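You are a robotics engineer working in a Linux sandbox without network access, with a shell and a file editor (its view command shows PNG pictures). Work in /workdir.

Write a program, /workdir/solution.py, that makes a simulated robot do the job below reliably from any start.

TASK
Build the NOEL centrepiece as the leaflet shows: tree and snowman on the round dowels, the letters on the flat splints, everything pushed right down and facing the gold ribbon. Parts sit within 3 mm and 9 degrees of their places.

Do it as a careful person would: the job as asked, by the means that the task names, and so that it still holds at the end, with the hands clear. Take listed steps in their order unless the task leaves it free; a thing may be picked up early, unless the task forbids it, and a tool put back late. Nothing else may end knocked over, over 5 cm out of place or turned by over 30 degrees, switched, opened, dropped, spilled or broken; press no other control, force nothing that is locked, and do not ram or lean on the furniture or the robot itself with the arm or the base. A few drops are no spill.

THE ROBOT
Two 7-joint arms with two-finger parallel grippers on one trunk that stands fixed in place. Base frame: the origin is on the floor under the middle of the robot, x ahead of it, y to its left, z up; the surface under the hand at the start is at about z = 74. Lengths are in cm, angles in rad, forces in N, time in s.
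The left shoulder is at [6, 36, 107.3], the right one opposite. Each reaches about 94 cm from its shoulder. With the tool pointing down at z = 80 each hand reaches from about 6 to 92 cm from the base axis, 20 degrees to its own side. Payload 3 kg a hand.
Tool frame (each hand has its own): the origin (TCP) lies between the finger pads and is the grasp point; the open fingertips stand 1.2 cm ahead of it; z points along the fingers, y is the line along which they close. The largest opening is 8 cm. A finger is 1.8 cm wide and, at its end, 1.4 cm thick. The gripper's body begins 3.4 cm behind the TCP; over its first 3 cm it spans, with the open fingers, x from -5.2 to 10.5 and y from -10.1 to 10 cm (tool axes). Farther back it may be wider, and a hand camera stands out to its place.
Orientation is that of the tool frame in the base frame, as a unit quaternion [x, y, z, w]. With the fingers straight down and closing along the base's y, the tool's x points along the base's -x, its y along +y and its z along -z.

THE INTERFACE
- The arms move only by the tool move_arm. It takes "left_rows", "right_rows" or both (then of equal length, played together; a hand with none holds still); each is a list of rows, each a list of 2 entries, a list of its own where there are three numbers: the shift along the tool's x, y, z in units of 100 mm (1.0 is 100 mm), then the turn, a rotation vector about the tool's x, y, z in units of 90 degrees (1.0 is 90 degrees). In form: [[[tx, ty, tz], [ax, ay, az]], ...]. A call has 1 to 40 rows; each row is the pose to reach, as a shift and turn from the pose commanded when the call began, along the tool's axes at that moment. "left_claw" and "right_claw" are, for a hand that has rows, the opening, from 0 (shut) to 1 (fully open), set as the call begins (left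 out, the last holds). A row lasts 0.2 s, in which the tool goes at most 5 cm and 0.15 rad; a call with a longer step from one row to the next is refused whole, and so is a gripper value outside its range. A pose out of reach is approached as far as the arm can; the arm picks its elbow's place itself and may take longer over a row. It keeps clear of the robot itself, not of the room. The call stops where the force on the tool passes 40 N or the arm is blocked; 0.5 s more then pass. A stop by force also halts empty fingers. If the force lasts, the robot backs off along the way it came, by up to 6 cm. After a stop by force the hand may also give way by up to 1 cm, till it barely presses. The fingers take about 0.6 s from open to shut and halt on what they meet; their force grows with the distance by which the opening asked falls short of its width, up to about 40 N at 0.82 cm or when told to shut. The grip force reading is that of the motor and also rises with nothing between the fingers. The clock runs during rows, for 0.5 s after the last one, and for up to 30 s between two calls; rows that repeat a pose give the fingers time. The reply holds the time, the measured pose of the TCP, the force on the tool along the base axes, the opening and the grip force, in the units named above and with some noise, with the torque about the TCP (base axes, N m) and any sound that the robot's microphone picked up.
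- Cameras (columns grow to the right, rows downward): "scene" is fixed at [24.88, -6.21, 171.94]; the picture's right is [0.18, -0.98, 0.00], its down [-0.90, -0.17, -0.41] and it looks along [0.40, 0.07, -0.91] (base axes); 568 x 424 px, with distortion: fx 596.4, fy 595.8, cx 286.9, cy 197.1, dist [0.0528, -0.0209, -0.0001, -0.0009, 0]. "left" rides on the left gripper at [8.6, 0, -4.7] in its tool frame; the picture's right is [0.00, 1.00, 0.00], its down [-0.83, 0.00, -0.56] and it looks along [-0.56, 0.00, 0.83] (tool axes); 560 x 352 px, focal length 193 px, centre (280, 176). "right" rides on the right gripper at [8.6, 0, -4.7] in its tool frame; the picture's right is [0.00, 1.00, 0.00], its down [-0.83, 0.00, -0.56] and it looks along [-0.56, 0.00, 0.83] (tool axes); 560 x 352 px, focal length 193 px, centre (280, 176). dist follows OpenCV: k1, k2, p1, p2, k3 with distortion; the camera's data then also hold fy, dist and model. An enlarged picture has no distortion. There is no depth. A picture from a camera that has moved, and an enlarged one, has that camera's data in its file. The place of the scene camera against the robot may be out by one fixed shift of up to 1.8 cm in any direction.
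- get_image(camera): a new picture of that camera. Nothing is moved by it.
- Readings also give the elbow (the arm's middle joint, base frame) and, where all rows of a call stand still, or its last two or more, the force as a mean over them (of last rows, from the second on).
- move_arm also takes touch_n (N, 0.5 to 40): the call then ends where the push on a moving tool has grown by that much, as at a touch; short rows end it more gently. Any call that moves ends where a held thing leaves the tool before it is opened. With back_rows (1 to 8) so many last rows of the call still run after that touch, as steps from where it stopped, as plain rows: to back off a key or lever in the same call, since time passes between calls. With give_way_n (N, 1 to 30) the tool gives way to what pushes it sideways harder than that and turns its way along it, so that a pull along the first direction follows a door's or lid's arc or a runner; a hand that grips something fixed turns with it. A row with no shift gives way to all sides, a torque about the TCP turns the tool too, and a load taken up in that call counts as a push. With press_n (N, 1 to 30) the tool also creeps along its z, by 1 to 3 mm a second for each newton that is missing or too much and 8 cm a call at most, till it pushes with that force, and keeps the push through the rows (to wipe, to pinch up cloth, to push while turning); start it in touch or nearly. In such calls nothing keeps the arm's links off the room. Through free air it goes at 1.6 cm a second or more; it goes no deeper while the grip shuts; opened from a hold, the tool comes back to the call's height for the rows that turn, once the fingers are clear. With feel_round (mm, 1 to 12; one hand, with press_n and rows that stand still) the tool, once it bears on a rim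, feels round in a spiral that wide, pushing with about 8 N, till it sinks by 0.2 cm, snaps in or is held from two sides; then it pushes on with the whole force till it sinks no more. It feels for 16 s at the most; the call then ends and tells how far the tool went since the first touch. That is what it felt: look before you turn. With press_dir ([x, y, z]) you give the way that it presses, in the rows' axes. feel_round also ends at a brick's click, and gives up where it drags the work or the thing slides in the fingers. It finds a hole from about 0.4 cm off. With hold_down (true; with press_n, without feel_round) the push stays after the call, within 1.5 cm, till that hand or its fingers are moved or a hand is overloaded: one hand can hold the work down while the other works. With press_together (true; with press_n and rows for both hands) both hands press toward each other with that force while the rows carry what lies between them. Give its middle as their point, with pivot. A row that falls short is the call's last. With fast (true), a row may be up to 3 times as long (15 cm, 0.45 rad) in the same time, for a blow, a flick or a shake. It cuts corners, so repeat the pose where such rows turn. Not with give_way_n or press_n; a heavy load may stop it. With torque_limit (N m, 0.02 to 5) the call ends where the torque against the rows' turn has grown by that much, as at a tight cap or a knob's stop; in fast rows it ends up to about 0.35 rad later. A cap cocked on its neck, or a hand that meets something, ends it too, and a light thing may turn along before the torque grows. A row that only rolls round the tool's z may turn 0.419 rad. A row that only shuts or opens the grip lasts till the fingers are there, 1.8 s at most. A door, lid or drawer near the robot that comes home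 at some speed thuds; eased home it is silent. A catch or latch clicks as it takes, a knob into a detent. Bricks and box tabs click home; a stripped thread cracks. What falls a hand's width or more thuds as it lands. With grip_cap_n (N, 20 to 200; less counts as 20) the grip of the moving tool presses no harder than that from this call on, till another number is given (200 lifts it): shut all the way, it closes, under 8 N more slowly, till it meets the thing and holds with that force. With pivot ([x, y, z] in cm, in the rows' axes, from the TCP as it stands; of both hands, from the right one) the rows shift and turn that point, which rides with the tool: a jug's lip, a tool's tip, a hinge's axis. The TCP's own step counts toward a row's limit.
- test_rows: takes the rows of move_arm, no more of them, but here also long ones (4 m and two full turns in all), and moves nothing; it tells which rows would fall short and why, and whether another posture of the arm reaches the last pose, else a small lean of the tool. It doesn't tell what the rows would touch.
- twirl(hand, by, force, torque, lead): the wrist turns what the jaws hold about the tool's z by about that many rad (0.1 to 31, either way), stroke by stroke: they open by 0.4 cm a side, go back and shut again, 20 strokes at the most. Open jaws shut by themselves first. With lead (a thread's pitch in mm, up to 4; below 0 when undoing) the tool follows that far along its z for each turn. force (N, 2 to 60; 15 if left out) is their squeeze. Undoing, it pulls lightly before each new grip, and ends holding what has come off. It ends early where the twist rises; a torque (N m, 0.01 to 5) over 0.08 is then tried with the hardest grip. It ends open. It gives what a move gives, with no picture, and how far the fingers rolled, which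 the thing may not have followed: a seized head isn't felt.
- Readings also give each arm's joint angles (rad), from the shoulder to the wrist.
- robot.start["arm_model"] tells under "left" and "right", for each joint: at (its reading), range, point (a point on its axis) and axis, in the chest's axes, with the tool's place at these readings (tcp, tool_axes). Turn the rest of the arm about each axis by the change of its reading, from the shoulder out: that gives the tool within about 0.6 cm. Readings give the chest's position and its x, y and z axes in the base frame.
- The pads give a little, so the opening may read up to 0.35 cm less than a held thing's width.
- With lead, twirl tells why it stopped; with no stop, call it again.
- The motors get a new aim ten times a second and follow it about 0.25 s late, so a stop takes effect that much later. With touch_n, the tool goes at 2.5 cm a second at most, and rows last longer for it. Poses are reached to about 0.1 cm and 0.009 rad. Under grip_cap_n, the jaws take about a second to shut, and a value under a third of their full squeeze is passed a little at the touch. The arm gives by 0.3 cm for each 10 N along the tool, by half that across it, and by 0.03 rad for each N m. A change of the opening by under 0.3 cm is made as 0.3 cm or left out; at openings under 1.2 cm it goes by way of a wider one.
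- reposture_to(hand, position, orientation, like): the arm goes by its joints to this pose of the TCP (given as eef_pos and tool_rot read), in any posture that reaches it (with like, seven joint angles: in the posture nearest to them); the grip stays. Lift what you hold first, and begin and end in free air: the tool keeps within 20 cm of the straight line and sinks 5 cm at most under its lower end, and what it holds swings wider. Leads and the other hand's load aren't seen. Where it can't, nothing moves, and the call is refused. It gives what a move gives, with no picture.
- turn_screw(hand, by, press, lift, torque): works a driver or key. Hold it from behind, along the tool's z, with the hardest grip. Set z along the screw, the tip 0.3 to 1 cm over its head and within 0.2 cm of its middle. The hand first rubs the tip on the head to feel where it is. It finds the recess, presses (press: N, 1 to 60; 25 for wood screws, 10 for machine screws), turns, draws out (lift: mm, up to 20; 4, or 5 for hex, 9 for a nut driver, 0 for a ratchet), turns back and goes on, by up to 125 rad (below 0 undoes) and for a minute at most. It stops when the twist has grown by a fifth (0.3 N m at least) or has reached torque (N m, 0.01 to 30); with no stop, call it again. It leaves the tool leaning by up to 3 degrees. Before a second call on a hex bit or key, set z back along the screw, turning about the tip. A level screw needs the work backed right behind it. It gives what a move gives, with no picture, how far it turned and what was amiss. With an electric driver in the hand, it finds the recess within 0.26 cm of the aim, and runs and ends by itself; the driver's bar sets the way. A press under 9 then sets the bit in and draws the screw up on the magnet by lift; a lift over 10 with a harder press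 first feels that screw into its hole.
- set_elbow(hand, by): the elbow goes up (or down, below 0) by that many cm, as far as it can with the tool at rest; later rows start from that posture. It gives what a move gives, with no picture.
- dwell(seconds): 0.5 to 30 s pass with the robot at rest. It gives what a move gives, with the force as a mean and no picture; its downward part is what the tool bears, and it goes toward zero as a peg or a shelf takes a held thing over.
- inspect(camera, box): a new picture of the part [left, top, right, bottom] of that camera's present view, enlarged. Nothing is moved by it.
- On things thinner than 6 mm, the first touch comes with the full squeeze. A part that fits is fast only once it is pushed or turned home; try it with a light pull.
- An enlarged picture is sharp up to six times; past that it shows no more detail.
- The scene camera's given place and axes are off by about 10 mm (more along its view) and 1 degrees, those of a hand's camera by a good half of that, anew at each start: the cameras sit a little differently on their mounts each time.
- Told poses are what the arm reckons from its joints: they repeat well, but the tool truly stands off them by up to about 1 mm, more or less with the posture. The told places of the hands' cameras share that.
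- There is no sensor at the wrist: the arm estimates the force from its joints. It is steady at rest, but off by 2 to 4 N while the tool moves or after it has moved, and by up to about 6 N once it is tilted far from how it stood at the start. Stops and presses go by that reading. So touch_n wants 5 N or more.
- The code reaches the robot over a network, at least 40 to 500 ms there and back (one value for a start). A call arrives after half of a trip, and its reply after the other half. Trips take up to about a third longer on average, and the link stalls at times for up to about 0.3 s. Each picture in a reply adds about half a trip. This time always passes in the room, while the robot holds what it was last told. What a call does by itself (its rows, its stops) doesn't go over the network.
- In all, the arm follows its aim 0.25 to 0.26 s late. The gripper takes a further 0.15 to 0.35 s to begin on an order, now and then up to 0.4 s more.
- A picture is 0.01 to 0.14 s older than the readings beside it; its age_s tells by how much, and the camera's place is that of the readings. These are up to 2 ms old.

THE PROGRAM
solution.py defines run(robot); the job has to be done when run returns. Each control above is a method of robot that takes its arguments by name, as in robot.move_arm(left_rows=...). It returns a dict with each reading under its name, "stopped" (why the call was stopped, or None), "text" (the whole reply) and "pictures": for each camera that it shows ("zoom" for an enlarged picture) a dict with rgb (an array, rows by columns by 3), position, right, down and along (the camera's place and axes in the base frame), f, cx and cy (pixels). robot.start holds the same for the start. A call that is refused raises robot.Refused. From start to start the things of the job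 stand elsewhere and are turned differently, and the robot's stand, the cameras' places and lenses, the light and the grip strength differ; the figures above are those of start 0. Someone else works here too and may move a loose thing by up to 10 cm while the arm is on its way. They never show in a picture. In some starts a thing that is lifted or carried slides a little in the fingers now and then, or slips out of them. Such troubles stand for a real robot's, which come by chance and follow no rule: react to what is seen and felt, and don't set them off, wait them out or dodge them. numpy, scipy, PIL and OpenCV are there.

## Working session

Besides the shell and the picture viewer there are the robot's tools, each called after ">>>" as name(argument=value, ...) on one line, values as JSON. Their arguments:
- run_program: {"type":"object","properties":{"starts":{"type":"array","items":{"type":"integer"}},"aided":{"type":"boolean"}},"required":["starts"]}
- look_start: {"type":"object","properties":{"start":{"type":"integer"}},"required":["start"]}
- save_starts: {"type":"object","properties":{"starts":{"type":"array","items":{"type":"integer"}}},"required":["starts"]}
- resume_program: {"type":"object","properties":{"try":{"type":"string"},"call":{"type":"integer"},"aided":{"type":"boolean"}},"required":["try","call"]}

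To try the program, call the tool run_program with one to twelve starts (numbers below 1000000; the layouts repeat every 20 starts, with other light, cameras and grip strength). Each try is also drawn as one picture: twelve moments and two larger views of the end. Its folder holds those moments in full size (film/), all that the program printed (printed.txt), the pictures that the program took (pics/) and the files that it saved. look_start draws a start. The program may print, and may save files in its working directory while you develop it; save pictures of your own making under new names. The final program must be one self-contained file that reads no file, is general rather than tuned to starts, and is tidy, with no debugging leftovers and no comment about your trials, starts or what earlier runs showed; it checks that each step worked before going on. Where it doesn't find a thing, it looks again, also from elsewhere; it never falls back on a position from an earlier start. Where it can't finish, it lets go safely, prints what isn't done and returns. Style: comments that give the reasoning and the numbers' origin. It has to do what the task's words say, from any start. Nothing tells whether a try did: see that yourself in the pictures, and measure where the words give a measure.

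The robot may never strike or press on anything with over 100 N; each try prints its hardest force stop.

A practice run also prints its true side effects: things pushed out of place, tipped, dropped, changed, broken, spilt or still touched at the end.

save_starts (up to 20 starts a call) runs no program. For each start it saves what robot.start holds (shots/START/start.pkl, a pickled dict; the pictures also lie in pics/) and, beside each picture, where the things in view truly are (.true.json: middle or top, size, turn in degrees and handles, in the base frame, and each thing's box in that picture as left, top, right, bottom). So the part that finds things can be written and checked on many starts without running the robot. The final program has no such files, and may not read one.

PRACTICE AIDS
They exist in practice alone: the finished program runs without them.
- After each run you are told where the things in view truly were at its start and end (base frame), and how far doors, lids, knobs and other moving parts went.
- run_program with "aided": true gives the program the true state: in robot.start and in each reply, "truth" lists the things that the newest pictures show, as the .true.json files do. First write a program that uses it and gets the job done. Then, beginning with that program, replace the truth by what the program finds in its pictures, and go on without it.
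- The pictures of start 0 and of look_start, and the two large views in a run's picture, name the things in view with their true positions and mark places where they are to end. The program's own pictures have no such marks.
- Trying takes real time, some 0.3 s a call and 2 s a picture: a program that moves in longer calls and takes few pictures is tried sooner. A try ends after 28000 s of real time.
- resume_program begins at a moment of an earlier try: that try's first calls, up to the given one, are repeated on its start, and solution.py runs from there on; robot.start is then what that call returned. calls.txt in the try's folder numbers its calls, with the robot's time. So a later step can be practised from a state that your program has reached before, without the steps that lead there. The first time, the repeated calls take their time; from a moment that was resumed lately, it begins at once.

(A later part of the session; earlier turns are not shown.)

```bash
cd /workdir/dev; sed -n 1,380p src/g_job.py
```

```text
# ---------------------------------------------------------------- the job

BERTH = 1.5  # what the hand and its load keep from all things on their way
HOVER = 6.0  # from here the camera shows a part with its neighbours
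TOUCH_FORCE = 8.0  # twice the error of the force reading
# Hand poses for calibration, over the plinth: x, y to the arm's side, z, yaw to that side, pitch.
# Turns about all axes tell the camera's place on the hand from the plinth's place.
CALIBRATION = ((-8, 9, 17, 0, 0), (0, 5, 17, 1.2, 0), (3, 0, 16, 0, 0.3), (-1, -9, 16, -0.2, 0),
               (-7, 0, 16, 0, -0.35), (0, -5, 17, -1.3, 0), (2, 0, 17, -2.9, 0))
# Where to aim again after a miss, along and across the pads. Along them the camera has to judge
# distance, and errs twice as much. A slot takes its splint from 0.9 mm off, or 2 mm lengthwise.
NUDGES = ((0, 0), (0.1, 0.06), (-0.1, -0.06), (0.1, -0.06), (-0.1, 0.06), (0, 0), (0.2, 0), (-0.2, 0))
MOST_STEPS = 20  # for one part: a ball may take four to be stood up, and roll off again


def viewpoint(target, yaw, back, height, lean=(0, 0, 0)):
    """The tool pose that has the camera so far back from and over a target."""
    tool = tool_pose((0, 0, 0), yaw, lean)
    return shifted(tool, target + turn(EZ * yaw) @ (-back, 0, height) - apply(tool, MOUNT[:3, 3]))


def around(points, margin):
    """The points, each moved out by a margin along every axis."""
    return (np.reshape(points, (-1, 1, 3)) + margin * np.vstack([np.eye(3), -np.eye(3)])).reshape(-1, 3)


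def bulk(arm, load):
    """Points all over a hand and its load, in the tool frame."""
    if not load:
        return hand_points(arm.width, FULL_OPENING)
    return np.vstack([hand_points(arm.width, load.grip.width), apply(load.pose, load.part.shape.skin)])


class Job:
    def __init__(self, robot):
        self.arms = []
        self.arms += [Arm(robot, name, self.arms) for name in ("left", "right")]
        self.bench, self.active = None, self.arms[0]

    # ------------------------------------------------------------ getting about

    def route(self, arm, start, goal, load, relief):
        """Up, across as low as is clear, and down."""
        points = bulk(arm, load)
        path = [start, *arm.between(start, [goal], 1.0, 0.08)]
        height = BERTH + max(p[2, 3] + relief.rise(apply(p, points), BERTH) for p in path)
        return [at_height(p, max(p[2, 3], height)) for p in (start, goal)]

    def over(self, arm, goal):
        """The way from here to a goal, or to as near over it as is clear."""
        return self.route(arm, arm.aim, goal, arm.load, self.bench.relief())

    def park(self, arm):
        """Puts a hand high and out to its side, where the other arm never needs the room.
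        A load stays over the board."""
        home = tool_pose((54, 26 * arm.side, 106) if arm.load else (38, 54 * arm.side, 122))
        if gap(arm.aim, home)[0] > 2:
            way = self.over(arm, home) if self.bench else (at_height(arm.aim, 108), home)
            arm.attempt(*way if arm.reaches(*way) else [at_height(arm.aim, 112)])
        if arm.twist() > 0.45 or gap(arm.aim, home)[0] > 2:
            arm.untwist(home)
        if gap(arm.aim, home)[0] > 2:
            raise Mishap(f"the {arm.name} arm can't get out of the way")

    def travel(self, arm, goal, **options):
        """Goes the way over to a goal, from a fresh posture if the present one would meet a joint's stop.
        The way is never quite the planned one, so it may use half of the plan's margin to a shut elbow."""
        for _ in ("as it is", "afresh"):
            if arm.reaches(*self.over(arm, goal), least_stretch=21.75):
                return arm.move(*self.over(arm, goal), **options)
            self.park(arm)
        raise Mishap("it is out of reach")

    def call(self, arm):
        """Makes room for an arm."""
        self.active = arm
        for other in self.arms:
            if other is not arm or arm.twist() > 0.75 and not arm.load:
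                self.park(other)

    # ------------------------------------------------------------ looking

    def call_to_look(self, arm):
        """Calls an empty hand and opens it wide in free air: the fingers would hide the middle of its view."""
        self.call(arm)
        if self.bench and arm.width < FULL_OPENING - 0.5:
            arm.move(*self.over(arm, arm.aim))
            arm.move(arm.aim, opening=FULL_OPENING)

    def find_plinth(self):
        for x, y in ((36, 24), (46, 20), (30, 30)):
            for arm in self.arms:
                arm.move(at_height(arm.aim, 112), tool_pose((x, y * arm.side, 112)))
            plinth = guess_plinth([arm.picture() for arm in self.arms])
            if plinth is not None:
                yield plinth

    def calibrate(self, arm, plinth):
        """Finds the camera's mount and white from the plinth's holes. Returns the plinth's pose, or None."""
        self.call(arm)
        views, pixels = [], []
        for x, y, z, yaw, pitch in CALIBRATION:
            goal = tool_pose(plinth[:3, 3] + (x, y * arm.side, z), yaw * arm.side, EY * pitch)
            if arm.reaches(goal):
                arm.move(goal)
                views.append(arm.picture(around(apply(plinth, PLINTH.corners * (1, 1, 0)), 0.5)))
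        # The plinth's outline looks the same from both ends; its holes don't.
        flips = [(p, [match_holes(view, p) for view in views]) for p in (plinth, plinth @ pose(axes=turn(EZ * np.pi)))]
        plinth, matches = max(flips, key=lambda flip: sum(score for _, score in flip[1]))
        pixels = [holes for holes, _ in matches]
        if np.isfinite(pixels).sum() < 2 * 20:
            return None
        mount, plinth, miss = calibrate(views, pixels, plinth)
        if miss > 0.08:
            return None
        arm.mount, arm.gains = mount, white_gains(views, plinth)
        return plinth

    def nearest_arm(self, point):
        return min(self.arms, key=lambda arm: np.linalg.norm(arm.shoulder - point))

    def look_round(self, arm, target, back=14, height=30, turned=0.0, points=None):
        """Views of a place from four sides: wide ones, or enlarged to some points."""
        self.call_to_look(arm)
        views, outward = [], unit(np.cross(EZ, target - arm.shoulder))
        for yaw in (-3.0, -1.55, 0, 1.4):
            # A lean moves the wrist 7 cm from or to the shoulder, and the lens is wide enough for it.
            for lean in (0, 0.35, -0.35):
                goal = viewpoint(target, (yaw + turned) * arm.side, back, height, outward * lean)
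                way = self.over(arm, goal) if self.bench else [at_height(arm.aim, goal[2, 3]), goal]
                if arm.reaches(*way):
                    arm.move(*way)
                    views.append(arm.panorama() if points is None else arm.picture(points))
                    break
        return views

    def prepare(self):
        """Calibrates both cameras on the plinth, and finds everything else with them."""
        for guess in self.find_plinth():
            views, plinths = [], []
            for arm in self.arms:
                plinths.append(self.calibrate(arm, guess))
                if plinths[-1] is None:
                    break
                views += self.look_round(arm, apply(plinths[-1], (4, 0, BOARD_TOP)) + EY * 23 * arm.side)
            else:
                self.bench = Bench(pose(np.mean(plinths, 0)[:3, 3], plinths[0][:3, :3]))
                self.bench.find(views)
                return
        raise Mishap("the plinth was not found")

    def find_missing(self):
        """Looks for what is missing: where it was last, then all over, from new sides each time.
        Returns whether all is found."""
        bench = self.bench
        sides = [apply(bench.frame, (4, y, BOARD_TOP)) for y in (23, -23, 0)]
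        rounds = ((0, 14, 28), (0.5, 10, 22), (-0.5, 16, 34))
        for (turned, back, height), side in itertools.product(rounds, (None, *sides)):
            missing = [thing for thing in bench.things if thing.pose is None]
            last = [np.r_[thing.last_place[:2], sides[0][2]] for thing in missing if thing.last_place is not None]
            for target in last[:1] if side is None else [side] * bool(missing):
                bench.find(self.look_round(self.nearest_arm(target), target, back, height, turned))
        return all(thing.pose is not None for thing in bench.things)

    def circle(self, arm, part):
        """Close views of a part from four sides, low enough to show a ball's beads."""
        return self.look_round(arm, part.place(), 11, 13, points=around(apply(part.pose, part.shape.corners), 1.0))

    def study(self, part):
        """Looks at a loose part closely, and searches anew if it isn't as it seemed from afar."""
        bench, place = self.bench, part.place()
        arm = self.nearest_arm(place)
        views = self.circle(arm, part)
        if len(views) < 2:
            return
        placed, score = bench.refined(part, part.pose, views)
        if score > 1.4 * bench.SURE:
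            part.pose = bench.settled(part, placed)
            return
        views = self.look_round(arm, place, 9, 18)
        part.lose()
        bench.find(views)
        if part.pose is None:
            part.mirages.append(place)
            raise Mishap("it is not where it seemed to be")

    def views_of(self, arm, points, tool):
        """Close views of points from both sides of a tool pose, and from more nearly above. The arm
        keeps its posture, so its small errors are the same in these views as in the work that follows."""
        views = []
        for x, y in ((0, 4), (-6, 0), (0, -4)):
            way = self.over(arm, shifted(tool, (tool[:3, :2] @ (x, y)) * (1, 1, 0)))
            if arm.reaches(*way):
                arm.move(*way)
                views.append(arm.picture(points))
        return views

    def in_hand(self, arm, rises=(0,)):
        """The pose of the held part in the tool frame. It may have ridden up by one of the rises,
        or else have sunk by its weight, or have slid or turned between the pads."""
        part, grip, last = arm.load
        if not arm.holds():
            raise Mishap("it is not in the hand")
        view = arm.picture(around(apply(arm.measured @ last, part.shape.corners), 1.0))
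        # The pads give by 1 mm for each 10 N. A rigid part gets the same leeway in its width as
        # foam does, or the blur of its edges would pass for a change of distance.
        squash = min((arm.width + 0.01 * arm.squeeze) / grip.width, 1) if part.foam else 1
        pads = pose(EZ * PAD_MIDDLE)
        turns = [EY * 0, EY * 0.2, EY * -0.2] + [EZ * 0.25, EZ * -0.25] * (part.shape.paint == "white")
        guesses = [shifted(view.tool @ last, EZ * rise) for rise in (*rises, -0.5, -1)]
        # A stick is so thin that it looks the same anywhere along the line of sight, and at any lean towards it.
        leaning = 0.03 if part.shape is DOWEL else 0.06
        if part.stances:
            guesses += [view.tool @ pads @ pose((x, 0, z), turn(turned)) @ inverse(pads) @ last
                        for turned, x, z in itertools.product(turns, (0, 0.6, -0.6), (0, 0.6, -0.6, 1.2, -1.2))]
        held, best, full = last, 0, None
        for count, guess in enumerate(guesses, 1):
            placed, score, seen = self.bench.fit(
                part, guess, [view], spread=(0.15, 0.08, 0.12, 0.02, leaning, 0.05), axes=view.tool[:3, :3],
                pivot=apply(inverse(last), EZ * PAD_MIDDLE), squash=(squash, 0.04), slack=1e-3)
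            full = full or seen
            if full < 2.5 * part.shape.radius:  # its neighbours hide it
                break
            # A pose that hides the part behind the fingers has few edges to get wrong.
            merit = score * min(1.2 * seen / full, 1) - 0.06 * (count > len(rises))
            if merit > best + 0.01:
                held, best = inverse(view.tool) @ placed, merit
            if count >= len(rises) and best > (0.88 if part.shape.paint in ("red", "wood") else 0.72):
                break
        else:
            if best < 0.3:
                raise Mishap("it can't be made out in the hand")
        distance, angle = gap(held, last)
        if distance > 0.3 or angle > 0.1:
            arm.load = Load(part, grip, held)
        # The squash draws a slot that is off the middle of the grip towards it.
        return pose(held[:3, 3] * (1, squash, 1), held[:3, :3])

    def sight(self, arm, part, hover):
        """Where a part's hole opens, or its peg ends, as this hand sees it."""
        bench, peg = self.bench, part.peg
        mouth = apply(bench.frame, part.seat + EZ * part.depth)
        views = self.views_of(arm, around(mouth, 2.5 if peg else 1.5), hover)
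        if not arm.holds():  # it may have fallen on its peg, and hide that
            raise Mishap("it is not in the hand")
        if peg:
            placed, score, seen = bench.fit(peg, peg.pose, views, spread=(0.3, 0.3, 0.1, 0.03, 0.03, 0.05),
                                            pivot=EZ * peg.height, slack=0.02)
            if seen > 1 and score < 0.3:
                peg.lose()
                peg.done = False
                raise Mishap(f"{peg.name} is not in its place")
            peg.pose = placed
            return apply(placed, EZ * peg.height)
        seen = [hole_near(view, mouth) for view in views]
        return np.mean([point for point in seen if point is not None] or [mouth], 0)

    def examine(self, part):
        """Looks at a part on its seat from the front. It is done if it sits as it should."""
        bench, guess = self.bench, part.pose
        for arm, yaw in itertools.product(sorted(self.arms, key=lambda arm: arm is not self.active), (0, 0.6, -0.6)):
            self.call_to_look(arm)
            views = self.views_of(arm, around(apply(guess, part.shape.corners), 1.0),
                                  viewpoint(part.place(), yaw, 11, 13))
            if len(views) > 1:
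                break
        fits = [bench.fit(part, shifted(guess, EZ * z), views, spread=(0.25, 0.25, 0.3, 0.05, 0.05, 0.15), slack=0.02)
                for z in np.arange(0, part.slide + 1.1, 0.5)]
        placed, score, _ = max(fits, key=lambda entry: entry[1])
        part.done = False
        placed, closer = bench.refined(part, placed, views + (self.circle(arm, part) if part.ball else []))
        if max(score, closer) > 1.2 * bench.SURE:
            part.pose = placed
        else:
            part.lose()
        if part.pose is None or not bench.threaded(part):
            raise Mishap("it is not on its seat")
        faults = bench.faults(part)
        part.done = not faults
        if faults:
            print(f"{part.name}: it is " + " and ".join(faults))

    # ------------------------------------------------------------ handling

    def feasible(self, plans, limit=np.inf):
        """The best of the plans that its arm can follow all the way."""
        tried = []
        for plan in plans:
            arm, part = plan.arm, plan.part
            grasp, release = plan.start @ plan.grip.tool, shifted(plan.goal @ plan.grip.tool, EZ * plan.rise)
            if plan.cost > limit or len(tried) == 15:
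                break
            if any(other is arm and gap(grasp, a)[1] + gap(release, b)[1] < 0.2 for other, a, b in tried):
                continue
            tried.append((arm, grasp, release))
            self.call(arm)
            load = Load(part, plan.grip, inverse(plan.grip.tool))
            hover = shifted(release, EZ * (part.depth + 4 - plan.rise))
            if arm.reaches(*self.over(arm, shifted(grasp, EZ * HOVER)), grasp,
                           *self.route(arm, grasp, hover, load, self.bench.relief(part)), release):
                return plan
        return None

    def detour(self, planner, limit):
        """A plan that stands a part elsewhere, from where it can be seated."""
        part = planner.part
        grasps = planner.grasps(part.pose, part.grips + (part.spares if part.fallen() else []))
        for spot in planner.free_spots():
            firsts = filter(None, (planner.plans(grasps, [goal]) for goal in planner.stood_on(spot)))
            legs = [(first, planner.to_seat(first[0].goal)) for first in firsts]
            for first, second in sorted(filter(all, legs), key=lambda leg: leg[0][0].cost + 2 * leg[1][0].cost)[:3]:
                plan = first[0].cost < limit and self.feasible(second, limit) and self.feasible(first, limit)
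                if plan:
                    return plan
        return None

    def clearing(self, part, limit):
        """A plan that takes the neighbour away that hinders the fingers most."""
        options = []
        for other in self.bench.loose_near(part, 12):
            planner = Planner(self.bench, self.arms, part, other)
            cost = next((plan.cost for plan in itertools.chain(planner.to_seat(part.pose), planner.rescues())), np.inf)
            if cost <= limit:
                options.append((cost, np.linalg.norm(other.place() - part.place()), other))
        for _, distance, other in sorted(options, key=lambda option: option[:2]):
            mover = Planner(self.bench, self.arms, other)
            goals = [goal for spot in mover.free_spots(8) if np.linalg.norm(spot - part.place()) > max(distance + 3, 10)
                     for goal in mover.stood_on(spot)]
            plan = self.feasible(mover.plans(mover.grasps(other.pose, other.grips), goals), limit)
            if plan:
                return plan
        return None

    def shifting(self, planner):
        """A plan that lays a part in the open, where more grips have room, as it lies now."""
        part = planner.part
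        spots = [spot for spot in planner.free_spots() if np.linalg.norm(spot - part.place()) > 5]
        goals = [part.shape.set_on(spot, axes) for spot in spots for axes in turns_about_z(part.pose[:3, :3], 8)]
        return self.feasible(planner.plans(planner.grasps(part.pose, part.grips + part.spares)[:40], goals, 1.0))

    def next_step(self, part):
        """The plan that seats a part. Where that is tight or out of reach, one that makes it much easier, or None."""
        planner = Planner(self.bench, self.arms, part)
        # A ball has to stand before it is sure which way up it is, and it won't come off without its dowel.
        if part.ball and part.fallen():
            return self.detour(planner, 100) or self.feasible(planner.rolls())
        plan = self.feasible(planner.to_seat(part.pose))
        if plan and (plan.cost < 3.2 or part.moved):
            return plan
        most = plan.cost - 1.2 if plan else 100
        for limit in sorted({min(most, 5), most}):  # an easy way of any kind goes before a tight one
            better = (self.feasible(planner.relays(), limit) or part.stances and self.detour(planner, limit)
                      or self.clearing(part, limit))
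            if better:
                return better
        return plan or (None if part.moved else self.shifting(planner))

    def approach(self, plan):
        """Brings the open fingers round a part."""
        arm, part, grip, bench = plan.arm, plan.part, plan.grip, self.bench
        part.pose = plan.start
        self.call(arm)
        self.travel(arm, shifted(part.pose @ grip.tool, EZ * HOVER), opening=plan.opening)
        # Someone may have moved things meanwhile: look before going down, and again before closing.
        wide, views = arm.picture(), [arm.picture(around(apply(part.pose, part.shape.corners), 1.5))]
        there = [bench.refit(other, [wide], False) for other in bench.loose_near(part, 14)]
        if not all([*there, bench.threaded(part) or bench.refit(part, views)]):
            raise Mishap("something has been moved")
        grasp = part.pose @ grip.tool
        # From so near, things are known twice as well as when the grip was chosen.
        if Planner(bench, [arm], part).has_room(grasp, grip, plan.opening, Relief([(part.shape, part.pose)], 0), 0.5):
            arm.move(at_height(grasp, arm.aim[2, 3]), shifted(grasp, EZ * 4))
            if not arm.attempt(grasp, step=0.5, touch_n=TOUCH_FORCE) or arm.measured[2, 3] < grasp[2, 3] + 0.2:
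                return
        part.forgo(grip)
        raise Mishap("the fingers have no room")

    def take(self, plan):
        """Closes on a part, anew until the grip is steady and central: a ball may dodge the pads."""
        arm, part, grip = plan.arm, plan.part, plan.grip
```

```bash
cd /workdir/dev; sed -n 381,722p src/g_job.py
```

```text
        shut = grip.shut
        for tries_left in reversed(range(5 if shut else 1)):
            if not self.bench.refit(part, [arm.picture(around(apply(part.pose, part.shape.corners), 0.8))]):
                raise Mishap("it has moved")
            shift = (part.pose @ grip.tool - arm.measured)[:3, 3] * (1, 1, 0)
            if np.linalg.norm(shift) > 0.08:
                arm.move(shifted(arm.aim, shift), step=0.3)
            # A lying stick is lower than a picture is exact: its grips stop short of it.
            if not part.stances and np.linalg.norm(apply(grip.tool, EZ * PAD_MIDDLE)[:2]) > 0.5:
                arm.attempt(arm.aim @ pose(EZ * 0.8), step=0.04, touch_n=TOUCH_FORCE)
            stood, steady = part.pose, arm.close(shut, grip.width)
            # The jaws centre the part and square it to the pads.
            slid = (inverse(arm.measured) @ stood @ grip.tool)[:3, 3] * (1, 0, 1)
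            arm.load = Load(part, grip, pose(slid) @ inverse(grip.tool))
            part.lose()
            held = self.in_hand(arm) if arm.holds() or not tries_left else arm.load.pose
            # Foam yields at 2 to 3 N. Where it holds the fingers off their aim with more, they hunt later on:
            # ask for less. A ball would slide all the sooner for that.
            held_off = arm.width > shut + 0.05 and arm.squeeze > 3.4 and grip.width - shut > 0.4 and not part.ball
            if not tries_left or steady and not held_off and arm.holds() and abs((held @ grip.tool)[0, 3]) < 0.5:
                return
            if held_off:
                shut = min(shut + 0.15 * (grip.width - grip.shut), grip.width - 0.22)
            arm.claw(plan.opening)
            part.pose, arm.load = shifted(stood, (arm.measured @ held - stood)[:3, 3] * (1, 1, 0)), None

    def pick(self, plan):
        arm = plan.arm
        self.approach(plan)
        if not plan.part.fallen() and plan.part.pose[2, 3] < self.bench.frame[2, 3] - 1:
            plan.part.origin = plan.part.pose
        self.take(plan)
        arm.move(shifted(arm.aim, EZ * 3), step=0.5, touch_n=2 * TOUCH_FORCE)
        arm.move(*self.over(arm, arm.aim))
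        self.in_hand(arm)

    def present(self, giver):
        """Holds a part out for the other hand. Returns that hand's plan and where it has to grasp."""
        part, grip, _ = giver.load
        planner, back, refused = Planner(self.bench, self.arms, part), pose(EZ * -STAND_OFF), set()
        for _ in range(5):  # it may slide on the way, and the robot has its own idea of how near its hands may come
            self.park(giver)
            held = self.in_hand(giver)
            meetings = [(tool, plan) for _, tool, plan in planner.meetings(giver, grip, held)
                        if id(plan.grip) not in refused]
            for tool, plan in meetings[:90:3]:
                grasp = tool @ held @ plan.grip.tool
                if plan.arm.reaches(grasp @ back, grasp) and giver.reaches(*self.over(giver, tool), tool @ back):
                    break
            else:
                break
            giver.move(*self.over(giver, tool))
            seen = self.in_hand(giver)
            if not plan.arm.reaches(grasp @ back, grasp):
                refused.add(id(plan.grip))
            elif gap(seen, held)[0] < 0.25:
                return plan, giver.measured @ seen @ plan.grip.tool
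        raise Mishap("the hands can't meet")

    def hand_over(self, giver):
        """Passes the held part to the other hand, in a grip that has it upright. Returns that hand's plan."""
        plan, grasp = self.present(giver)
        taker, part = plan.arm, plan.part
        # The full squeeze would pull foam out of the other hand, and a slight one would lose it. As far as both
        # close the same way, it is narrow from the giver's squash, and springs back more slowly than it falls.
        shut = min(plan.grip.shut or np.inf, plan.grip.width - 0.5) if part.foam else 0
        squash = 1 - (giver.width - 0.1) / giver.load.grip.width
        try:
            taker.move(grasp @ pose(EZ * -STAND_OFF), grasp @ pose(EZ * -4), opening=plan.opening)
            taker.move(grasp, step=0.5, touch_n=TOUCH_FORCE)
            taker.close(shut * (1 - squash * (giver.measured[:3, 1] @ grasp[:3, 1]) ** 2), plan.grip.width)
            if not taker.holds():
                raise Mishap("the other hand missed it")
        except Mishap:
            taker.claw(plan.opening)
            self.withdraw(taker)
            raise
        giver.claw(giver.load.grip.width + 2 * LET_GO)
        giver.load, taker.load = None, Load(part, plan.grip, inverse(plan.grip.tool))
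        self.withdraw(giver)
        if part.foam and not plan.grip.shut:
            taker.close(0, plan.grip.width)
        self.call(taker)
        self.park(taker)
        self.in_hand(taker)
        return plan

    def withdraw(self, arm):
        """Takes an empty hand back along its fingers, and out of the way."""
        arm.attempt(arm.aim @ pose(EZ * -3), step=0.8)
        arm.attempt(arm.aim @ pose(EZ * (3 - STAND_OFF)))
        self.park(arm)

    def let_go(self, arm, placed):
        part, grip, _ = arm.load
        arm.claw(grip.width + 2 * LET_GO)
        part.pose, arm.load = placed, None
        arm.move(shifted(arm.aim, EZ * 3), step=0.8)

    def line_up(self, arm, entry):
        """Brings the held part just over an entry. Returns the aim for the tool, in the part's frame.
        The arm stops up to 1 mm off its aim, but by much the same all the way down: that is allowed for."""
        allowance = np.zeros(3)
        for height in (1.2, 0.65, 0.3):
            held = self.in_hand(arm) if height > 0.5 else held
            target = shifted(entry, EZ * height)
            arm.move(shifted(target, allowance) @ inverse(held), step=1.5, touch_n=TOUCH_FORCE)
            allowance += (target - arm.measured @ held)[:3, 3] * (1, 1, 0)
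        return inverse(entry) @ shifted(entry, allowance) @ inverse(held)

    def sink(self, arm, goal, tool, way, least):
        """Pushes the held part down its last way to a pose. Returns whether it went at least so far. On a rim
        it rides up in the fingers before the arm feels it, so the picture decides."""
        arm.attempt(at_height(goal @ tool, arm.aim[2, 3]), goal @ tool, step=0.12, touch_n=1.25 * TOUCH_FORCE)
        placed = arm.measured @ self.in_hand(arm, (0, way / 2, way))
        x, y, z = (placed - goal)[:3, 3]
        return z < way - least and tilt_of(placed) < 0.2 and (np.hypot(x, y) < 0.3 or not arm.load.part.peg)

    def insert(self, plan):
        arm, part, grip, seat = plan.arm, plan.part, plan.grip, plan.goal
        planner, on_dowel = Planner(self.bench, [arm], part), part.peg and part.peg.shape is DOWEL
        for _ in NUDGES:
            hover = shifted(seat @ inverse(arm.load.pose), EZ * (part.depth + 4))
            along, across = NUDGES[part.aims % len(NUDGES)]
            nudge = along * np.cross(EZ, hover[:3, 1]) + across * hover[:3, 1]
            entry = pose(self.sight(arm, part, hover) + nudge * (1, 1, 0), seat[:3, :3])
            self.travel(arm, hover)
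            tool = self.line_up(arm, entry)
            # A loose dowel is drawn upright by what goes onto it; a splint stays as it was seen.
            end = seat if on_dowel else at_height(entry, seat[2, 3])
            rise = planner.release(arm, end @ tool, grip, part.slide)[1]
            if rise > part.slide + 0.3:
                raise Mishap("it has slid too far in the fingers")
            part.aims += 1
            if self.sink(arm, shifted(entry, -EZ * 0.55), tool, 0.55, 0.2):
                # Squashed foam has a narrow hole, and would jam on the peg and ride up in a light grip.
                if grip.shut and arm.width < grip.width - 0.45:
                    arm.claw(grip.width - 0.3)
                # Where the hand has room, go 1 mm past the seat: the arm's give makes that 3 N.
                last = shifted(end, EZ * (min(rise, part.slide) or -0.1))
                arm.attempt(last @ tool, step=0.25, touch_n=1.5 * TOUCH_FORCE)
                # What is not well in its hole would topple. What pinches its peg drops on as it springs back,
                # and must not be lifted off again: the peg would come along.
                if on_dowel or self.sink(arm, last, tool, part.depth if part.peg else 1.0, 0.25):
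                    return self.let_go(arm, end)
            arm.move(at_height(arm.aim, hover[2, 3]), step=1.0)
            self.in_hand(arm)
        raise Mishap("it won't go on")

    def adjust(self, plan):
        """Turns a part that is on its peg and pushes it down, in a grip too loose to narrow its hole."""
        arm, part, grip = plan.arm, plan.part, plan.grip
        self.approach(plan)
        arm.close(grip.width - 0.35 if part.foam else 0, grip.width)
        arm.load = Load(part, grip, inverse(arm.measured) @ part.pose)
        aside = (part.pose - plan.goal)[:3, 3] * (1, 1, 0)
        goal = shifted(plan.goal, EZ * (plan.rise or -0.1) + aside) @ inverse(arm.load.pose)
        # Turned on what lies under it, it would take that along.
        lifted = shifted(arm.aim, EZ * 0.15)
        arm.attempt(lifted, at_height(goal, lifted[2, 3]), goal, step=0.25, touch_n=1.5 * TOUCH_FORCE)
        self.let_go(arm, plan.goal)

    def put_right(self, part):
        """Adjusts a part, without lifting off what may sit on it. If there is no way,
        it stays where it is good enough; else it may have been misjudged."""
        plan = next(filter(None, map(self.feasible, Planner(self.bench, self.arms, part).strokes())), None)
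        part.adjustments += 1
        if not plan or part.adjustments > 5:
            part.most_turn = MOST_TURN
        if not self.bench.faults(part):
            part.done = True
        elif plan:
            self.adjust(plan)
        else:
            part.lose()

    def set_down(self, plan):
        arm, goal = plan.arm, shifted(plan.goal, EZ * plan.rise)
        for _ in ("across", "down"):
            self.travel(arm, goal @ inverse(arm.load.pose))
        tool = goal @ inverse(self.in_hand(arm))
        arm.move(at_height(tool, arm.aim[2, 3]), shifted(tool, EZ * 0.8), step=1.5, touch_n=TOUCH_FORCE)
        arm.attempt(tool, step=0.15, touch_n=TOUCH_FORCE)
        self.let_go(arm, plan.goal)
        plan.part.moved = True

    def drag(self, part):
        """Slides a part into the open. Returns whether there was a way. Foam clings to the ground as much
        as to the fingers, so it has to be pushed; the rest goes under the fingertips."""
        planner, pushed = Planner(self.bench, self.arms, part), part.foam
        for arm, tool, shift in itertools.islice(planner.pushes() if pushed else planner.drags(), 0, 100, 5):
            self.call(arm)
            way = self.over(arm, shifted(tool, EZ * HOVER))
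            if arm.reaches(*way, tool, shifted(tool, shift)):
                arm.move(*way, opening=0)
                views = [arm.picture(around(apply(part.pose, part.shape.corners), 1.5))]
                seen = inverse(part.pose) @ tool
                if not self.bench.refit(part, views):
                    raise Mishap("it has moved")
                tool = pose((part.pose @ seen)[:3, 3], tool[:3, :3])
                arm.move(at_height(tool, arm.aim[2, 3]), shifted(tool, EZ * 0.6), step=1.0, touch_n=TOUCH_FORCE)
                if pushed:
                    arm.attempt(tool, shifted(tool, shift), step=0.2, touch_n=TOUCH_FORCE)
                else:
                    arm.attempt(shifted(tool, EZ * -0.3), step=0.06, touch_n=TOUCH_FORCE)
                    arm.attempt(arm.aim, arm.aim, shifted(arm.aim, shift), step=0.2, press_n=TOUCH_FORCE)
                part.drags.append((part.place(), unit(shift)))
                part.lose()
                part.moved = False
                arm.move(shifted(arm.aim, EZ * 3), step=0.5)
                return True
        return False

    def put_away(self, arm):
        """Puts the held part back where it stood, or stands it on a free spot, or else lays it there."""
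        part, grip, held = arm.load
        planner = Planner(self.bench, [arm], part)
        spots = planner.free_spots(16)  # after a hand-over, the nearest ones may be out of this arm's reach
        # Each goal has its cost, and how far the part may fall. In a pitched grip a finger meets the board first.
        goals = [(0, part.origin, 0)] if part.origin is not None else []
        goals += [(cost + 0.1 * k, goal, fall) for k, spot in enumerate(spots) for goal in planner.stood_on(spot)
                  for cost, fall in ((0.5, 0), (4, 0.5)) if part.stances]
        goals += [(9 + 0.1 * k, part.shape.set_on(spot, axes), 1.5)
                  for k, spot in enumerate(spots) for axes in turns_about_z(DOWN @ held[:3, :3], 8)]
        releases = [(cost, goal, *planner.release(arm, goal @ inverse(held), grip, fall)) for cost, goal, fall in goals]
        self.call(arm)
        for plan in by_cost(Plan(cost + more, arm, part, grip, 0, None, goal, rise)
                            for cost, goal, more, rise in releases):
            tool = shifted(plan.goal, EZ * plan.rise) @ inverse(held)
            if arm.reaches(*self.over(arm, tool), tool):
                return self.set_down(plan)
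        raise Mishap("there is no place to put it")

    @staticmethod
    def give_up_load(arm):
        arm.load.part.last_place = arm.measured[:3, 3]
        arm.claw(arm.load.grip.width + 2 * LET_GO)
        arm.load = None

    def recover(self):
        """After a mishap: lifts the hands clear and frees them."""
        for arm in self.arms:
            for again in (False, True):
                if arm.load and not arm.holds():
                    self.give_up_load(arm)
                with contextlib.suppress(Mishap):
                    arm.attempt(*self.over(arm, arm.aim))
                    if again and (arm.load or arm.twist() > 0.45):
                        self.park(arm)
                    if arm.load:
                        self.put_away(arm)
            if arm.load:  # there is no proper place for it: let go as low as there is room
                room = -self.bench.relief().rise(apply(arm.aim, bulk(arm, arm.load)), 1.0) - GAP
                with contextlib.suppress(Mishap):
                    arm.attempt(shifted(arm.aim, EZ * -max(room, 0)), step=1.5, touch_n=TOUCH_FORCE)
                self.give_up_load(arm)

    # ------------------------------------------------------------ the whole

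    def carry_out(self, plan):
        self.pick(plan)
        if plan.goal is plan.start:
            plan = self.hand_over(plan.arm)
            if plan.part.foam:  # a squash that suits a hand-over is too deep for its hole
                return self.put_away(plan.arm)
        if gap(plan.goal, self.bench.seat(plan.part))[0] < 0.01:
            self.insert(plan)
        else:
            self.set_down(plan)

    def step(self, part):
        """Does the next thing for a part, as it stands now. The next step checks that."""
        bench = self.bench
        if not bench.threaded(part) and (part.ball or part.steps > 1):
            self.study(part)
        if bench.threaded(part):
            self.examine(part)
        if part.done:
            return
        if bench.threaded(part):
            return self.put_right(part)
        plan = self.next_step(part)
        if not plan:
            plan = self.clearing(part, np.inf)  # more than one neighbour may have to go
            if part.fallen() and not (plan and part.vain_ways()) and self.drag(part):
                return
        if not plan:
            raise Mishap("there is no room for a grip")
        try:
            self.carry_out(plan)
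        except Mishap:
            plan.part.doubt(plan.grip)
            raise

    @contextlib.contextmanager
    def working_on(self, part):
        try:
            yield
        except Mishap as mishap:
            print(f"{part.name}: {mishap}")
            self.recover()

    def build(self, parts):
        """Works on the first part that isn't done, until all are. Returns whether they are."""
        while part := next((part for part in parts if not part.done), None):
            part.steps += 1
            with self.working_on(part):
                if part.steps > MOST_STEPS or not self.find_missing():
                    return False
                self.step(part)
        return True

    def finish(self, parts):
        """Builds parts, until a look at all of them finds nothing amiss. Returns whether it came to that.
        They sit loosely, so a push on the plinth may shake them, and turning a ball turns the one on it."""
        for _ in range(5):
            if not self.build(parts):
                return False
            for part in (part for part in reversed(parts) if part.peg):  # each may hide those under it
                part.done, part.most_turn, part.steps = False, MOST_TURN, 0
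                with self.working_on(part):
                    self.examine(part)
            if all(part.done for part in parts):
                return True
        return False

    def work(self):
        try:
            self.prepare()
            # The snowman is easier to put right before the letters stand in front of it.
            if self.finish([part for part in self.bench.parts if part.shape.paint != "red"]):
                self.finish(self.bench.parts)
            for arm in self.arms:
                self.park(arm)
        except Mishap as mishap:
            print(f"Stopped: {mishap}")
        undone = [part.name for part in self.bench.parts if not part.done] if self.bench else ["all"]
        print("Not done: " + ", ".join(undone) if undone else "The centrepiece is built.")


def run(robot):
    Job(robot).work()
```

```bash
cd /workdir/dev; cat hook_carry.py; cat hook_log.py | head -120; cat stat_let.py
```

```text
# ---- dev hook: carries letters to and fro in several grips
START=int(os.getcwd().split('start')[-1])
CONDS=[('base',5.6,0.15,4.0),('slow',5.6,0.15,1.6),('light',5.6,0.07,4.0),('deep',4.9,0.2,4.0)]
def work(self):
    self.prepare(); b=self.bench; letters=[b.parts[k] for k in (14,16,17)]; n=START
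    arm=self.arms[1]
    while ST['calls']<820 and letters:
        n+=1; part=letters[n%len(letters)]; name,z,sq,speed=CONDS[(n+n//12)%4]
        b.things=[t for t in b.things if t.pose is not None]
        if part.pose is None: letters.remove(part); continue
        us={'the N':(0,3.6),'the O':(0,-0.8,0.8),'the E':(0,-1.35,1.35)}[part.name]
        G=[g for u in us for g in grips((0,-u,z),ACROSS,2.0,sq,0.2*abs(u),pitches=np.radians((0,12,-12)))]
        plan=self.feasible([p for p in Planner(b,[arm],part).grasps(part.pose,G) if p.cost<3.5])
        if not plan: letters.remove(part); log('NOPLAN',part.name); continue
        k=-1
        try:
            self.pick(plan)
            here=arm.aim; yaw=yaw_and_lean(here)[0]
            for ya,yb in ((0,1.57),(1.57,0),(1.57,2.8)):
                A=tool_pose(b.frame[:3,3]+(-1,-17,17),ya); B=tool_pose(b.frame[:3,3]+(-2,9,17),yb,EX*0.3)
                if arm.reaches(at_height(here,A[2,3]),A,B,A): break
            else: raise Mishap('reach')
            arm.move(at_height(here,A[2,3]))
            for k in range(12 if name!='deep' else 6):
                goal=(A,B)[k%2]; poses=arm.between(arm.aim,[goal],speed,0.13*speed/4)
                arm.move(*poses,step=speed+0.1)
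                if not arm.holds(): raise Mishap('gone')
                if k%2:
                    h=self.in_hand(arm); rel=((h@plan.grip.tool)@pose(EZ*.3))[:3,3]-EZ*.3
                    log('CARRY',name,part.name[-1],k,'w',arm.width,'N',arm.squeeze,rel,'turn %.1f'%np.degrees(rotvec_of(h@plan.grip.tool))[1])
            self.put_away(arm); log('RESULT',name,part.name[-1],'kept',k+1)
        except Mishap as e:
            lost=part.pose is None and (not arm.load or not arm.holds())
            log('RESULT',name,part.name[-1],'DROP' if lost else 'other',k+1,str(e)[:40]); self.recover()
Job.work=work
# ---- dev hook: logging
import pickle, time, os, traceback
np.set_printoptions(precision=2,suppress=True,linewidth=200)
LOG=open('log.txt','w'); ST=dict(t=0,calls=0,n=0,truth=[]); FITS=[]; RT={}
def log(*a): print('%4d %5.0f'%(ST['calls'],ST['t']),*a,file=LOG,flush=True)
class Spy:
    def __init__(s,r): s.r=r; s.start=r.start; s.Refused=r.Refused
    def __getattr__(s,k):
        f=getattr(s.r,k)
        def g(**kw):
            ST['calls']+=1
            t0=time.time(); r=f(**kw); e=RT.setdefault(k,[0,0]); e[0]+=1; e[1]+=time.time()-t0
            ST['t']=r.get('time_s',ST['t'])
            if r.get('truth'): ST['truth']=r['truth']
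            if k=='move_arm':
                n='left' if 'left_rows' in kw else 'right'
                tail=[l for l in r['text'].split('\n') if 'heard' in l or 'sound' in l]
                if r['stopped'] or tail: log('   STOP',(r['stopped'] or '').split(';')[0][11:],tail,r[n+'_eef_pos'],r[n+'_contact_force'])
            if k=='test_rows' and 'short' in r['text']: log('   test',r['text'][:5],r['text'].split('(',1)[-1][:110])
            return r
        return g
def draw(shape,placed,view,others=(),warp=np.eye(4)):
    img=np.ascontiguousarray(np.uint8(np.clip(view.rgb,0,255)))
    index,crease,points,pixels,normals=outline(shape,warp@placed,view,[*others,*in_the_way(view,shape)])
    if len(index)<2: return img
    off,sure=find_edges(view,pixels,normals,shape.paints[index],crease,0.08*np.median(view.scale(points)))
    for p,s in zip(pixels,sure):
        cv2.circle(img,tuple(int(round(x)) for x in p*16),24,(0,255,255) if s>0.5 else (255,0,255),-1,cv2.LINE_AA,4)
    return img
_bfit=Bench.fit
def bfit(self,thing,guess,views,**o):
    r=_bfit(self,thing,guess,views,**o); del FITS[:-150]; FITS.append((thing,guess,views,o,r,self.solids(thing,self.leaflet)[1:])); return r
Bench.fit=bfit
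def dump(tag,thing):
    F=[f for f in FITS if f[0] is thing]
    if not F: return ''
    thing,guess,views,o,(X,sc,seen),others=max(F,key=lambda f:f[4][1]); ST['n']+=1
    name='%03d_%s_%s'%(ST['n'],tag,thing.name[4:].replace("'s ",'_').replace(' ','_'))
    os.makedirs('ov',exist_ok=True)
    if views: cv2.imwrite('ov/'+name+'.jpg',np.hstack([draw(thing.shape,X,v,others,squashed(v,o.get('squash',(1,))[0])) for v in views[:2]])[...,::-1])
    pickle.dump(dict(guess=guess,X=X,o=o,thing=thing.name,others=[(t.name,t.pose) for t in JOB[0].bench.things if t.pose is not None and t is not thing],frame=JOB[0].bench.frame,
        views=[dict(tool=v.tool,camera=v.camera,f=v.f,middle=v.middle,jpg=cv2.imencode('.png',np.uint8(np.clip(v.rgb,0,255)))[1],opening=v.opening,gains=v.gains,load=v.load and (v.load.part.name,v.load.pose)) for v in views]),open('ov/'+name+'.pkl','wb'))
    d=apply(X,thing.shape.middle)-apply(guess,thing.shape.middle)
    return '[%d] sc %.2f seen %.0f d %s r %s n%d'%(ST['n'],sc,seen,d,np.degrees(rotvec_of(X@inverse(guess))).round(1),len(F))
def wrapm(cls,name,after=None,before=None):
    f=getattr(cls,name)
    def g(self,*a,**k):
        if before: before(self,*a,**k)
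        try: r=f(self,*a,**k)
        except Mishap as e:
            if after: after(self,'MISHAP',*a,**k)
            log('  MISHAP',name,e); raise
        if after: after(self,r,*a,**k)
        return r
    setattr(cls,name,g)
def pl(s,r,poses,**o):
    if r and 'short' in r: log('   play',r,'miss %.2f %.3f'%gap(poses[-1],s.measured),'trim',s.trim[:3,3])
wrapm(Arm,'play',pl)
def clear(*a,**k): FITS.clear()
def say(p):
    g=p.grip.tool; y,l=yaw_and_lean(p.goal@g); y0,l0=yaw_and_lean(p.start@g)
    return f"{p.part.name} {p.arm.name} cost {p.cost:.2f} w {p.grip.width:.1f} open {p.opening:.1f} at {(g[:3,3]+.3*g[:3,2]).round(1)} from {p.part.place().round(1)} yaw {np.degrees(y0):.0f} to {p.goal[:3,3].round(1)} yaw {np.degrees(y):.0f} lean {np.degrees(l[:2]).round()} rise {p.rise:.2f}"
def ih(s,r,arm,*a):
    if not isinstance(r,str): LAST['held']=r
    rel='' if isinstance(r,str) else 'rel %s %s'%(((r@arm.load.grip.tool)@pose(EZ*.3))[:3,3]-EZ*.3,np.degrees(rotvec_of(r@arm.load.grip.tool)).round(1))
    log('   hand w',arm.width,'N',arm.squeeze,rel,dump('hand',arm.load.part).split(' d ')[0],'n',len(FITS),'z %.2f'%arm.measured[2,3],'F',arm.force)
wrapm(Job,'in_hand',ih,clear)
wrapm(Job,'sight',lambda s,r,arm,part,h: log('   sight',r if isinstance(r,str) else r-apply(s.bench.frame,part.seat+EZ*part.depth),dump('peg',part.peg) if part.peg else ''),clear)
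wrapm(Job,'examine',lambda s,r,part: log('  examine',part.name,'' if part.pose is None else (apply(inverse(s.bench.frame),part.place())-part.seat-part.shape.middle,'yaw %.1f tilt %.1f'%(np.degrees(yaw_of(part.pose)),np.degrees(tilt_of(part.pose)))),dump('exam',part).split(' d ')[0]),clear)
wrapm(Job,'pick',None,lambda s,p: log('PICK',say(p),'q',p.arm.joints))
LAST={}
wrapm(Job,'sink',lambda s,r,arm,e,t,w,l: log('   sink',w,r,'' if isinstance(r,str) else 'foot %s'%((arm.measured@LAST['held']-e)[:3,3])))
wrapm(Job,'adjust',None,lambda s,p: log('ADJUST',say(p)))
wrapm(Job,'let_go',None,lambda s,arm,pl: log('   let go w',arm.width,arm.squeeze,'F',arm.force,'foot',(arm.measured@LAST.get('held',np.eye(4))-pl)[:3,3]))
wrapm(Arm,'close',lambda s,r,o,w: log('   close %.2f'%o,r,s.width,s.squeeze))
wrapm(Arm,'untwist',lambda s,r,g: log('   untwist',s.name,s.joints))
wrapm(Job,'next_step',lambda s,r,p: time.process_time()-LAST['c']>8 and log('   planned in %.0f'%(time.process_time()-LAST['c'])),lambda s,p: LAST.update(c=time.process_time()))
wrapm(Job,'pick'); wrapm(Job,'insert'); wrapm(Job,'set_down')
wrapm(Job,'calibrate',lambda s,r,arm,p: log('calib',arm.name,r if r is None or isinstance(r,str) else r[:3,3]))
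wrapm(Job,'put_away',None,lambda s,a: log('PUT AWAY'))
def rf(s,r,thing,views,close=True):
    if close or not r: log('   refit',thing.name,r,dump('refit',thing))
wrapm(Bench,'refit',rf,clear)
def fnd(s,r,views):
    log('find: missing',[t.name for t in s.things if t.pose is None],'found',[(t.name,t.place().round(1).tolist(),round(np.degrees(tilt_of(t.pose)))) for t in ST['miss'] if t.pose is not None] if len(ST['miss'])<6 else '','cpu %.0f'%(time.process_time()-ST['c']))
    if len(ST['miss'])<6 or any(t.pose is None for t in s.things):
        ST['n']+=1; os.makedirs('ov',exist_ok=True)
        pickle.dump(dict(missing=[t.name for t in ST['miss']],poses=[t.pose for t in s.things],done=[p.done for p in s.parts],frame=s.frame,views=[dict(tool=v.tool,camera=v.camera,f=v.f,middle=v.middle,jpg=cv2.imencode('.jpg',np.uint8(np.clip(v.rgb,0,255)),[1,97])[1],opening=v.opening,gains=v.gains,load=None) for v in views]),open('ov/%03d_find.pkl'%ST['n'],'wb'))
    FITS.clear()
def fnd0(s,views): ST['miss']=[t for t in s.things if t.pose is None]; ST['c']=time.process_time()
wrapm(Bench,'find',fnd,fnd0)
def checkpoint(s,part):
    if part.steps>1: return
    pickle.dump(dict(frame=s.bench.frame,poses=[t.pose for t in s.bench.things],done=[p.done for p in s.bench.parts],arms=[(a.mount,a.gains,a.trim,a.aim) for a in s.arms],call=ST['calls']),open('state_%02d.pkl'%s.bench.parts.index(part),'wb'))
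    log('== BUILD',s.bench.parts.index(part),part.name)
wrapm(Job,'step',None,checkpoint)
wrapm(Job,'study',lambda s,r,part: log('  study',part.name,'' if part.pose is None else (part.place().round(1),'up',part.pose[:3,2],'yaw %.0f'%np.degrees(yaw_of(part.pose))),dump('study',part)),clear)
def pres(s,r,g):
    if not isinstance(r,str): log('PRESENT',say(r[0]._replace(start=r[0].goal)),'giver z',g.measured[:3,2],'taker z',r[1][:3,2],'q',g.joints)
wrapm(Job,'present',pres); wrapm(Job,'hand_over'); wrapm(Job,'withdraw',None,lambda s,a: log('   withdraw',a.name,[(b.width,b.squeeze,b.force) for b in s.arms]))
wrapm(Job,'drag',lambda s,r,p: log('   dragged to',s.active.measured[:3,3],'F',s.active.force),lambda s,p: log('DRAG',p.name,p.place()))
JOB=[]
def run(robot):
    job=Job(Spy(robot)); JOB.append(job); t0=time.time()
    if robot.start['time_s']>1:
        words=open('/workdir/dev/resume.txt').read().split(); S=pickle.load(open(words[0],'rb'))
        ST['calls']=S['call']
        def prepare():
            job.bench=Bench(S['frame'])
            for t,p in zip(job.bench.things,S['poses']): t.pose=p
            for t,d in zip(job.bench.parts,S['done']): t.done=d
            for a,v in zip(job.arms,S['arms']): a.mount,a.gains,a.trim,a.aim=v; a.read(robot.start)
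            if words[1:]:
                p=job.bench.parts[int(words[1])]; p.pose=None; p.last_place=np.array(words[2:5],float); p.steps=1
                for a in job.arms: a.aim=a.measured
                globals().get('DROPPED',set()).add(int(words[1]))
        job.prepare=prepare
    job.work()
    import resource; log('END cpu %.0f real %.0f MB %d'%(time.process_time(),time.time()-t0,resource.getrusage(0).ru_maxrss//1024),{k:(v[0],round(v[1])) for k,v in RT.items()})
import glob,re,sys
rows=[]
for f in sorted(glob.glob('/workdir/runs/05[2-9]_start*/log.txt')+glob.glob('/workdir/runs/06*_start*/log.txt')):
    cur=None
    for l in open(f):
        m=re.search(r"PICK the ([NOEL]) (\w+) cost (\S+) w (\S+) open \S+ at \[(.*?)\] from \[(.*?)\] yaw (\S+) to \[(.*?)\] yaw (\S+) lean \[(.*?)\]",l)
        if m:
            at=[float(x) for x in m[5].split()]; ln=[float(x) for x in m[10].split()]
            cur=dict(run=f.split('/')[-2],L=m[1],w=float(m[4]),at=at,lean=round((ln[0]**2+ln[1]**2)**.5),h=[],end='?',closes=0); rows.append(cur); continue
        if 'PICK' in l: cur=None
        if cur is None: continue
        if 'close' in l: cur['closes']+=1; cur['h']=[]
        m=re.search(r"hand w (\S+) N (\S+)(?: rel \[(.*?)\])?",l)
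        if m: cur['h'].append((float(m[1]),float(m[2]),float(m[3].split()[2]) if m[3] else None))
        if 'MISHAP' in l: cur['end']=l.split('MISHAP')[1].strip()[:34]; cur=None
        elif 'let go' in l: cur['end']='ok'; cur=None
        elif 'PRESENT' in l or 'DROPPED' in l: cur['end']='x'; cur=None
from collections import Counter
for L in 'NOEL':
    R=[r for r in rows if r['L']==L and r['at'][2]>5 and r['h']]
    print(L,Counter(r['end'] for r in R))
    for r in R:
        if L in sys.argv[1] : print('  ',r['run'],r['w'],r['at'],r['lean'],r['closes'],' '.join('%.2f/%.1f/%s'%h for h in r['h'][:4]),r['end'])
```

```bash
cd /workdir/runs; ls -d 067*; for d in 067*; do echo $d; grep -c . $d/log.txt; done; d=$(ls -d 067* | head -1); grep -n -i "claw\|close\|carry\|EXP" $d/log.txt | head -60 | cut -c1-170
```

```text
067_start145
067_start147
067_start148
067_start151
067_start155
067_start156
067_start158
067_start159
067_start145
299
067_start147
77
067_start148
117
067_start151
256
067_start155
62
067_start156
312
067_start158
292
067_start159
286
7: 121   165    close 1.93 True 1.97 2.5
12: 131   180 CARRY light E 1 w 1.97 N 3.3 [0.   0.01 0.07] turn -0.1
15: 135   189 CARRY light E 3 w 1.94 N 2.1 [0.01 0.01 0.24] turn 0.1
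17: 138   197 CARRY light E 5 w 1.96 N 2.4 [0.07 0.01 0.41] turn -0.7
21: 145   209 CARRY light E 7 w 1.96 N 1.6 [0.09 0.01 0.66] turn -0.5
23: 148   218 CARRY light E 9 w 1.94 N 1.8 [0.15 0.01 0.78] turn -2.5
25: 151   226 CARRY light E 11 w 1.94 N 1.9 [0.19 0.01 0.88] turn -3.1
34: 180   260    close 1.80 True 1.8 2.2
38: 189   274 CARRY deep N 1 w 1.8 N 2.5 [0.03 0.   0.29] turn -1.1
40: 192   282 CARRY deep N 3 w 1.8 N 2.0 [ 0.1  -0.    0.49] turn -2.0
46: 241   351    close 1.85 False 1.82 0.2
49: 261   374    close 1.85 True 1.99 8.4
53: 270   388 CARRY base O 1 w 1.96 N 6.2 [-0.02  0.01  0.11] turn 0.1
55: 273   396 CARRY base O 3 w 1.97 N 7.0 [0.06 0.01 0.21] turn 1.1
57: 276   404 CARRY base O 5 w 1.94 N 4.9 [0.09 0.   0.4 ] turn 1.7
59: 279   412 CARRY base O 7 w 1.94 N 4.7 [0.16 0.01 0.55] turn 2.0
61: 282   420 CARRY base O 9 w 1.9 N 4.2 [0.24 0.01 0.85] turn 1.9
63: 285   428 CARRY base O 11 w 1.9 N 3.0 [0.31 0.01 1.15] turn 1.6
74: 320   479    close 1.85 True 1.73 4.5
78: 329   501 CARRY slow E 1 w 1.67 N 1.7 [0.08 0.01 0.57] turn -0.3
80: 332   518 CARRY slow E 3 w 1.67 N 1.1 [0.08 0.   0.58] turn -0.3
82: 335   534 CARRY slow E 5 w 1.67 N 1.5 [0.08 0.01 0.58] turn -0.3
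84: 338   550 CARRY slow E 7 w 1.67 N 1.1 [0.08 0.   0.58] turn -0.3
86: 341   567 CARRY slow E 9 w 1.67 N 1.4 [0.08 0.   0.58] turn -0.2
88: 344   584 CARRY slow E 11 w 1.67 N 1.0 [0.09 0.01 0.58] turn -0.2
97: 374   620    close 1.80 True 1.79 1.8
101: 383   633 CARRY deep E 1 w 1.79 N 1.0 [0.08 0.   0.28] turn -0.3
103: 386   641 CARRY deep E 3 w 1.79 N 1.1 [0.12 0.01 0.48] turn -0.3
105: 389   650 CARRY deep E 5 w 1.82 N 3.3 [0.13 0.01 0.59] turn -0.7
114: 423   690    close 1.85 True 1.85 0.1
124: 461   740    close 1.85 True 1.9 3.5
129: 471   763 CARRY slow E 1 w 1.85 N 1.2 [0.15 0.   0.64] turn 0.2
131: 474   780 CARRY slow E 3 w 1.85 N 0.9 [0.27 0.   0.87] turn -3.9
133: 478   798 CARRY slow E 5 w 1.85 N 1.5 [0.31 0.   1.06] turn -4.5
135: 481   814 CARRY slow E 7 w 1.85 N 1.6 [0.33 0.01 1.12] turn -4.9
137: 484   831 CARRY slow E 9 w 1.85 N 0.9 [0.34 0.01 1.14] turn -5.3
139: 488   848 CARRY slow E 11 w 1.85 N 1.0 [0.35 0.01 1.19] turn -5.8
148: 517   884    close 1.80 True 1.82 2.4
152: 526   897 CARRY deep E 1 w 1.8 N 1.5 [0.07 0.   0.32] turn 0.0
154: 529   905 CARRY deep E 3 w 1.8 N 1.4 [0.1  0.   0.54] turn -0.2
156: 532   913 CARRY deep E 5 w 1.84 N 3.4 [0.16 0.   0.72] turn -0.2
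165: 564   951    close 1.85 True 1.89 3.7
170: 574   974 CARRY slow E 1 w 1.84 N 0.7 [0.09 0.01 0.63] turn -0.5
172: 577   991 CARRY slow E 3 w 1.84 N 2.1 [0.13 0.01 1.01] turn -0.4
174: 580  1007 CARRY slow E 5 w 1.84 N 1.5 [0.12 0.01 1.14] turn -0.4
176: 583  1024 CARRY slow E 7 w 1.84 N 1.2 [0.14 0.01 1.13] turn -0.4
178: 586  1040 CARRY slow E 9 w 1.84 N 0.8 [0.13 0.01 1.14] turn -0.4
180: 589  1057 CARRY slow E 11 w 1.84 N 0.7 [0.14 0.01 1.14] turn -0.4
190: 622  1106    close 1.93 True 1.99 3.6
194: 631  1121 CARRY light E 1 w 1.99 N 3.8 [0.04 0.01 0.06] turn -0.1
196: 634  1130 CARRY light E 3 w 1.99 N 3.6 [0.05 0.01 0.06] turn -0.2
198: 637  1138 CARRY light E 5 w 1.99 N 4.2 [0.05 0.   0.06] turn -0.1
200: 640  1146 CARRY light E 7 w 1.96 N 1.9 [0.07 0.01 0.16] turn 0.1
202: 643  1154 CARRY light E 9 w 1.99 N 2.8 [0.11 0.01 0.16] turn -0.1
204: 646  1162 CARRY light E 11 w 1.97 N 2.3 [0.11 0.   0.27] turn -0.0
212: 675  1196    close 1.80 True 1.79 1.1
216: 684  1211 CARRY deep E 1 w 1.79 N 1.3 [0.05 0.   0.36] turn -0.3
218: 687  1219 CARRY deep E 3 w 1.79 N 2.5 [0.08 0.   0.53] turn -0.5
222: 692  1228 CARRY deep E 5 w 1.84 N 3.9 [0.13 0.01 0.85] turn -0.5
231: 722  1264    close 1.85 True 1.89 3.9
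```

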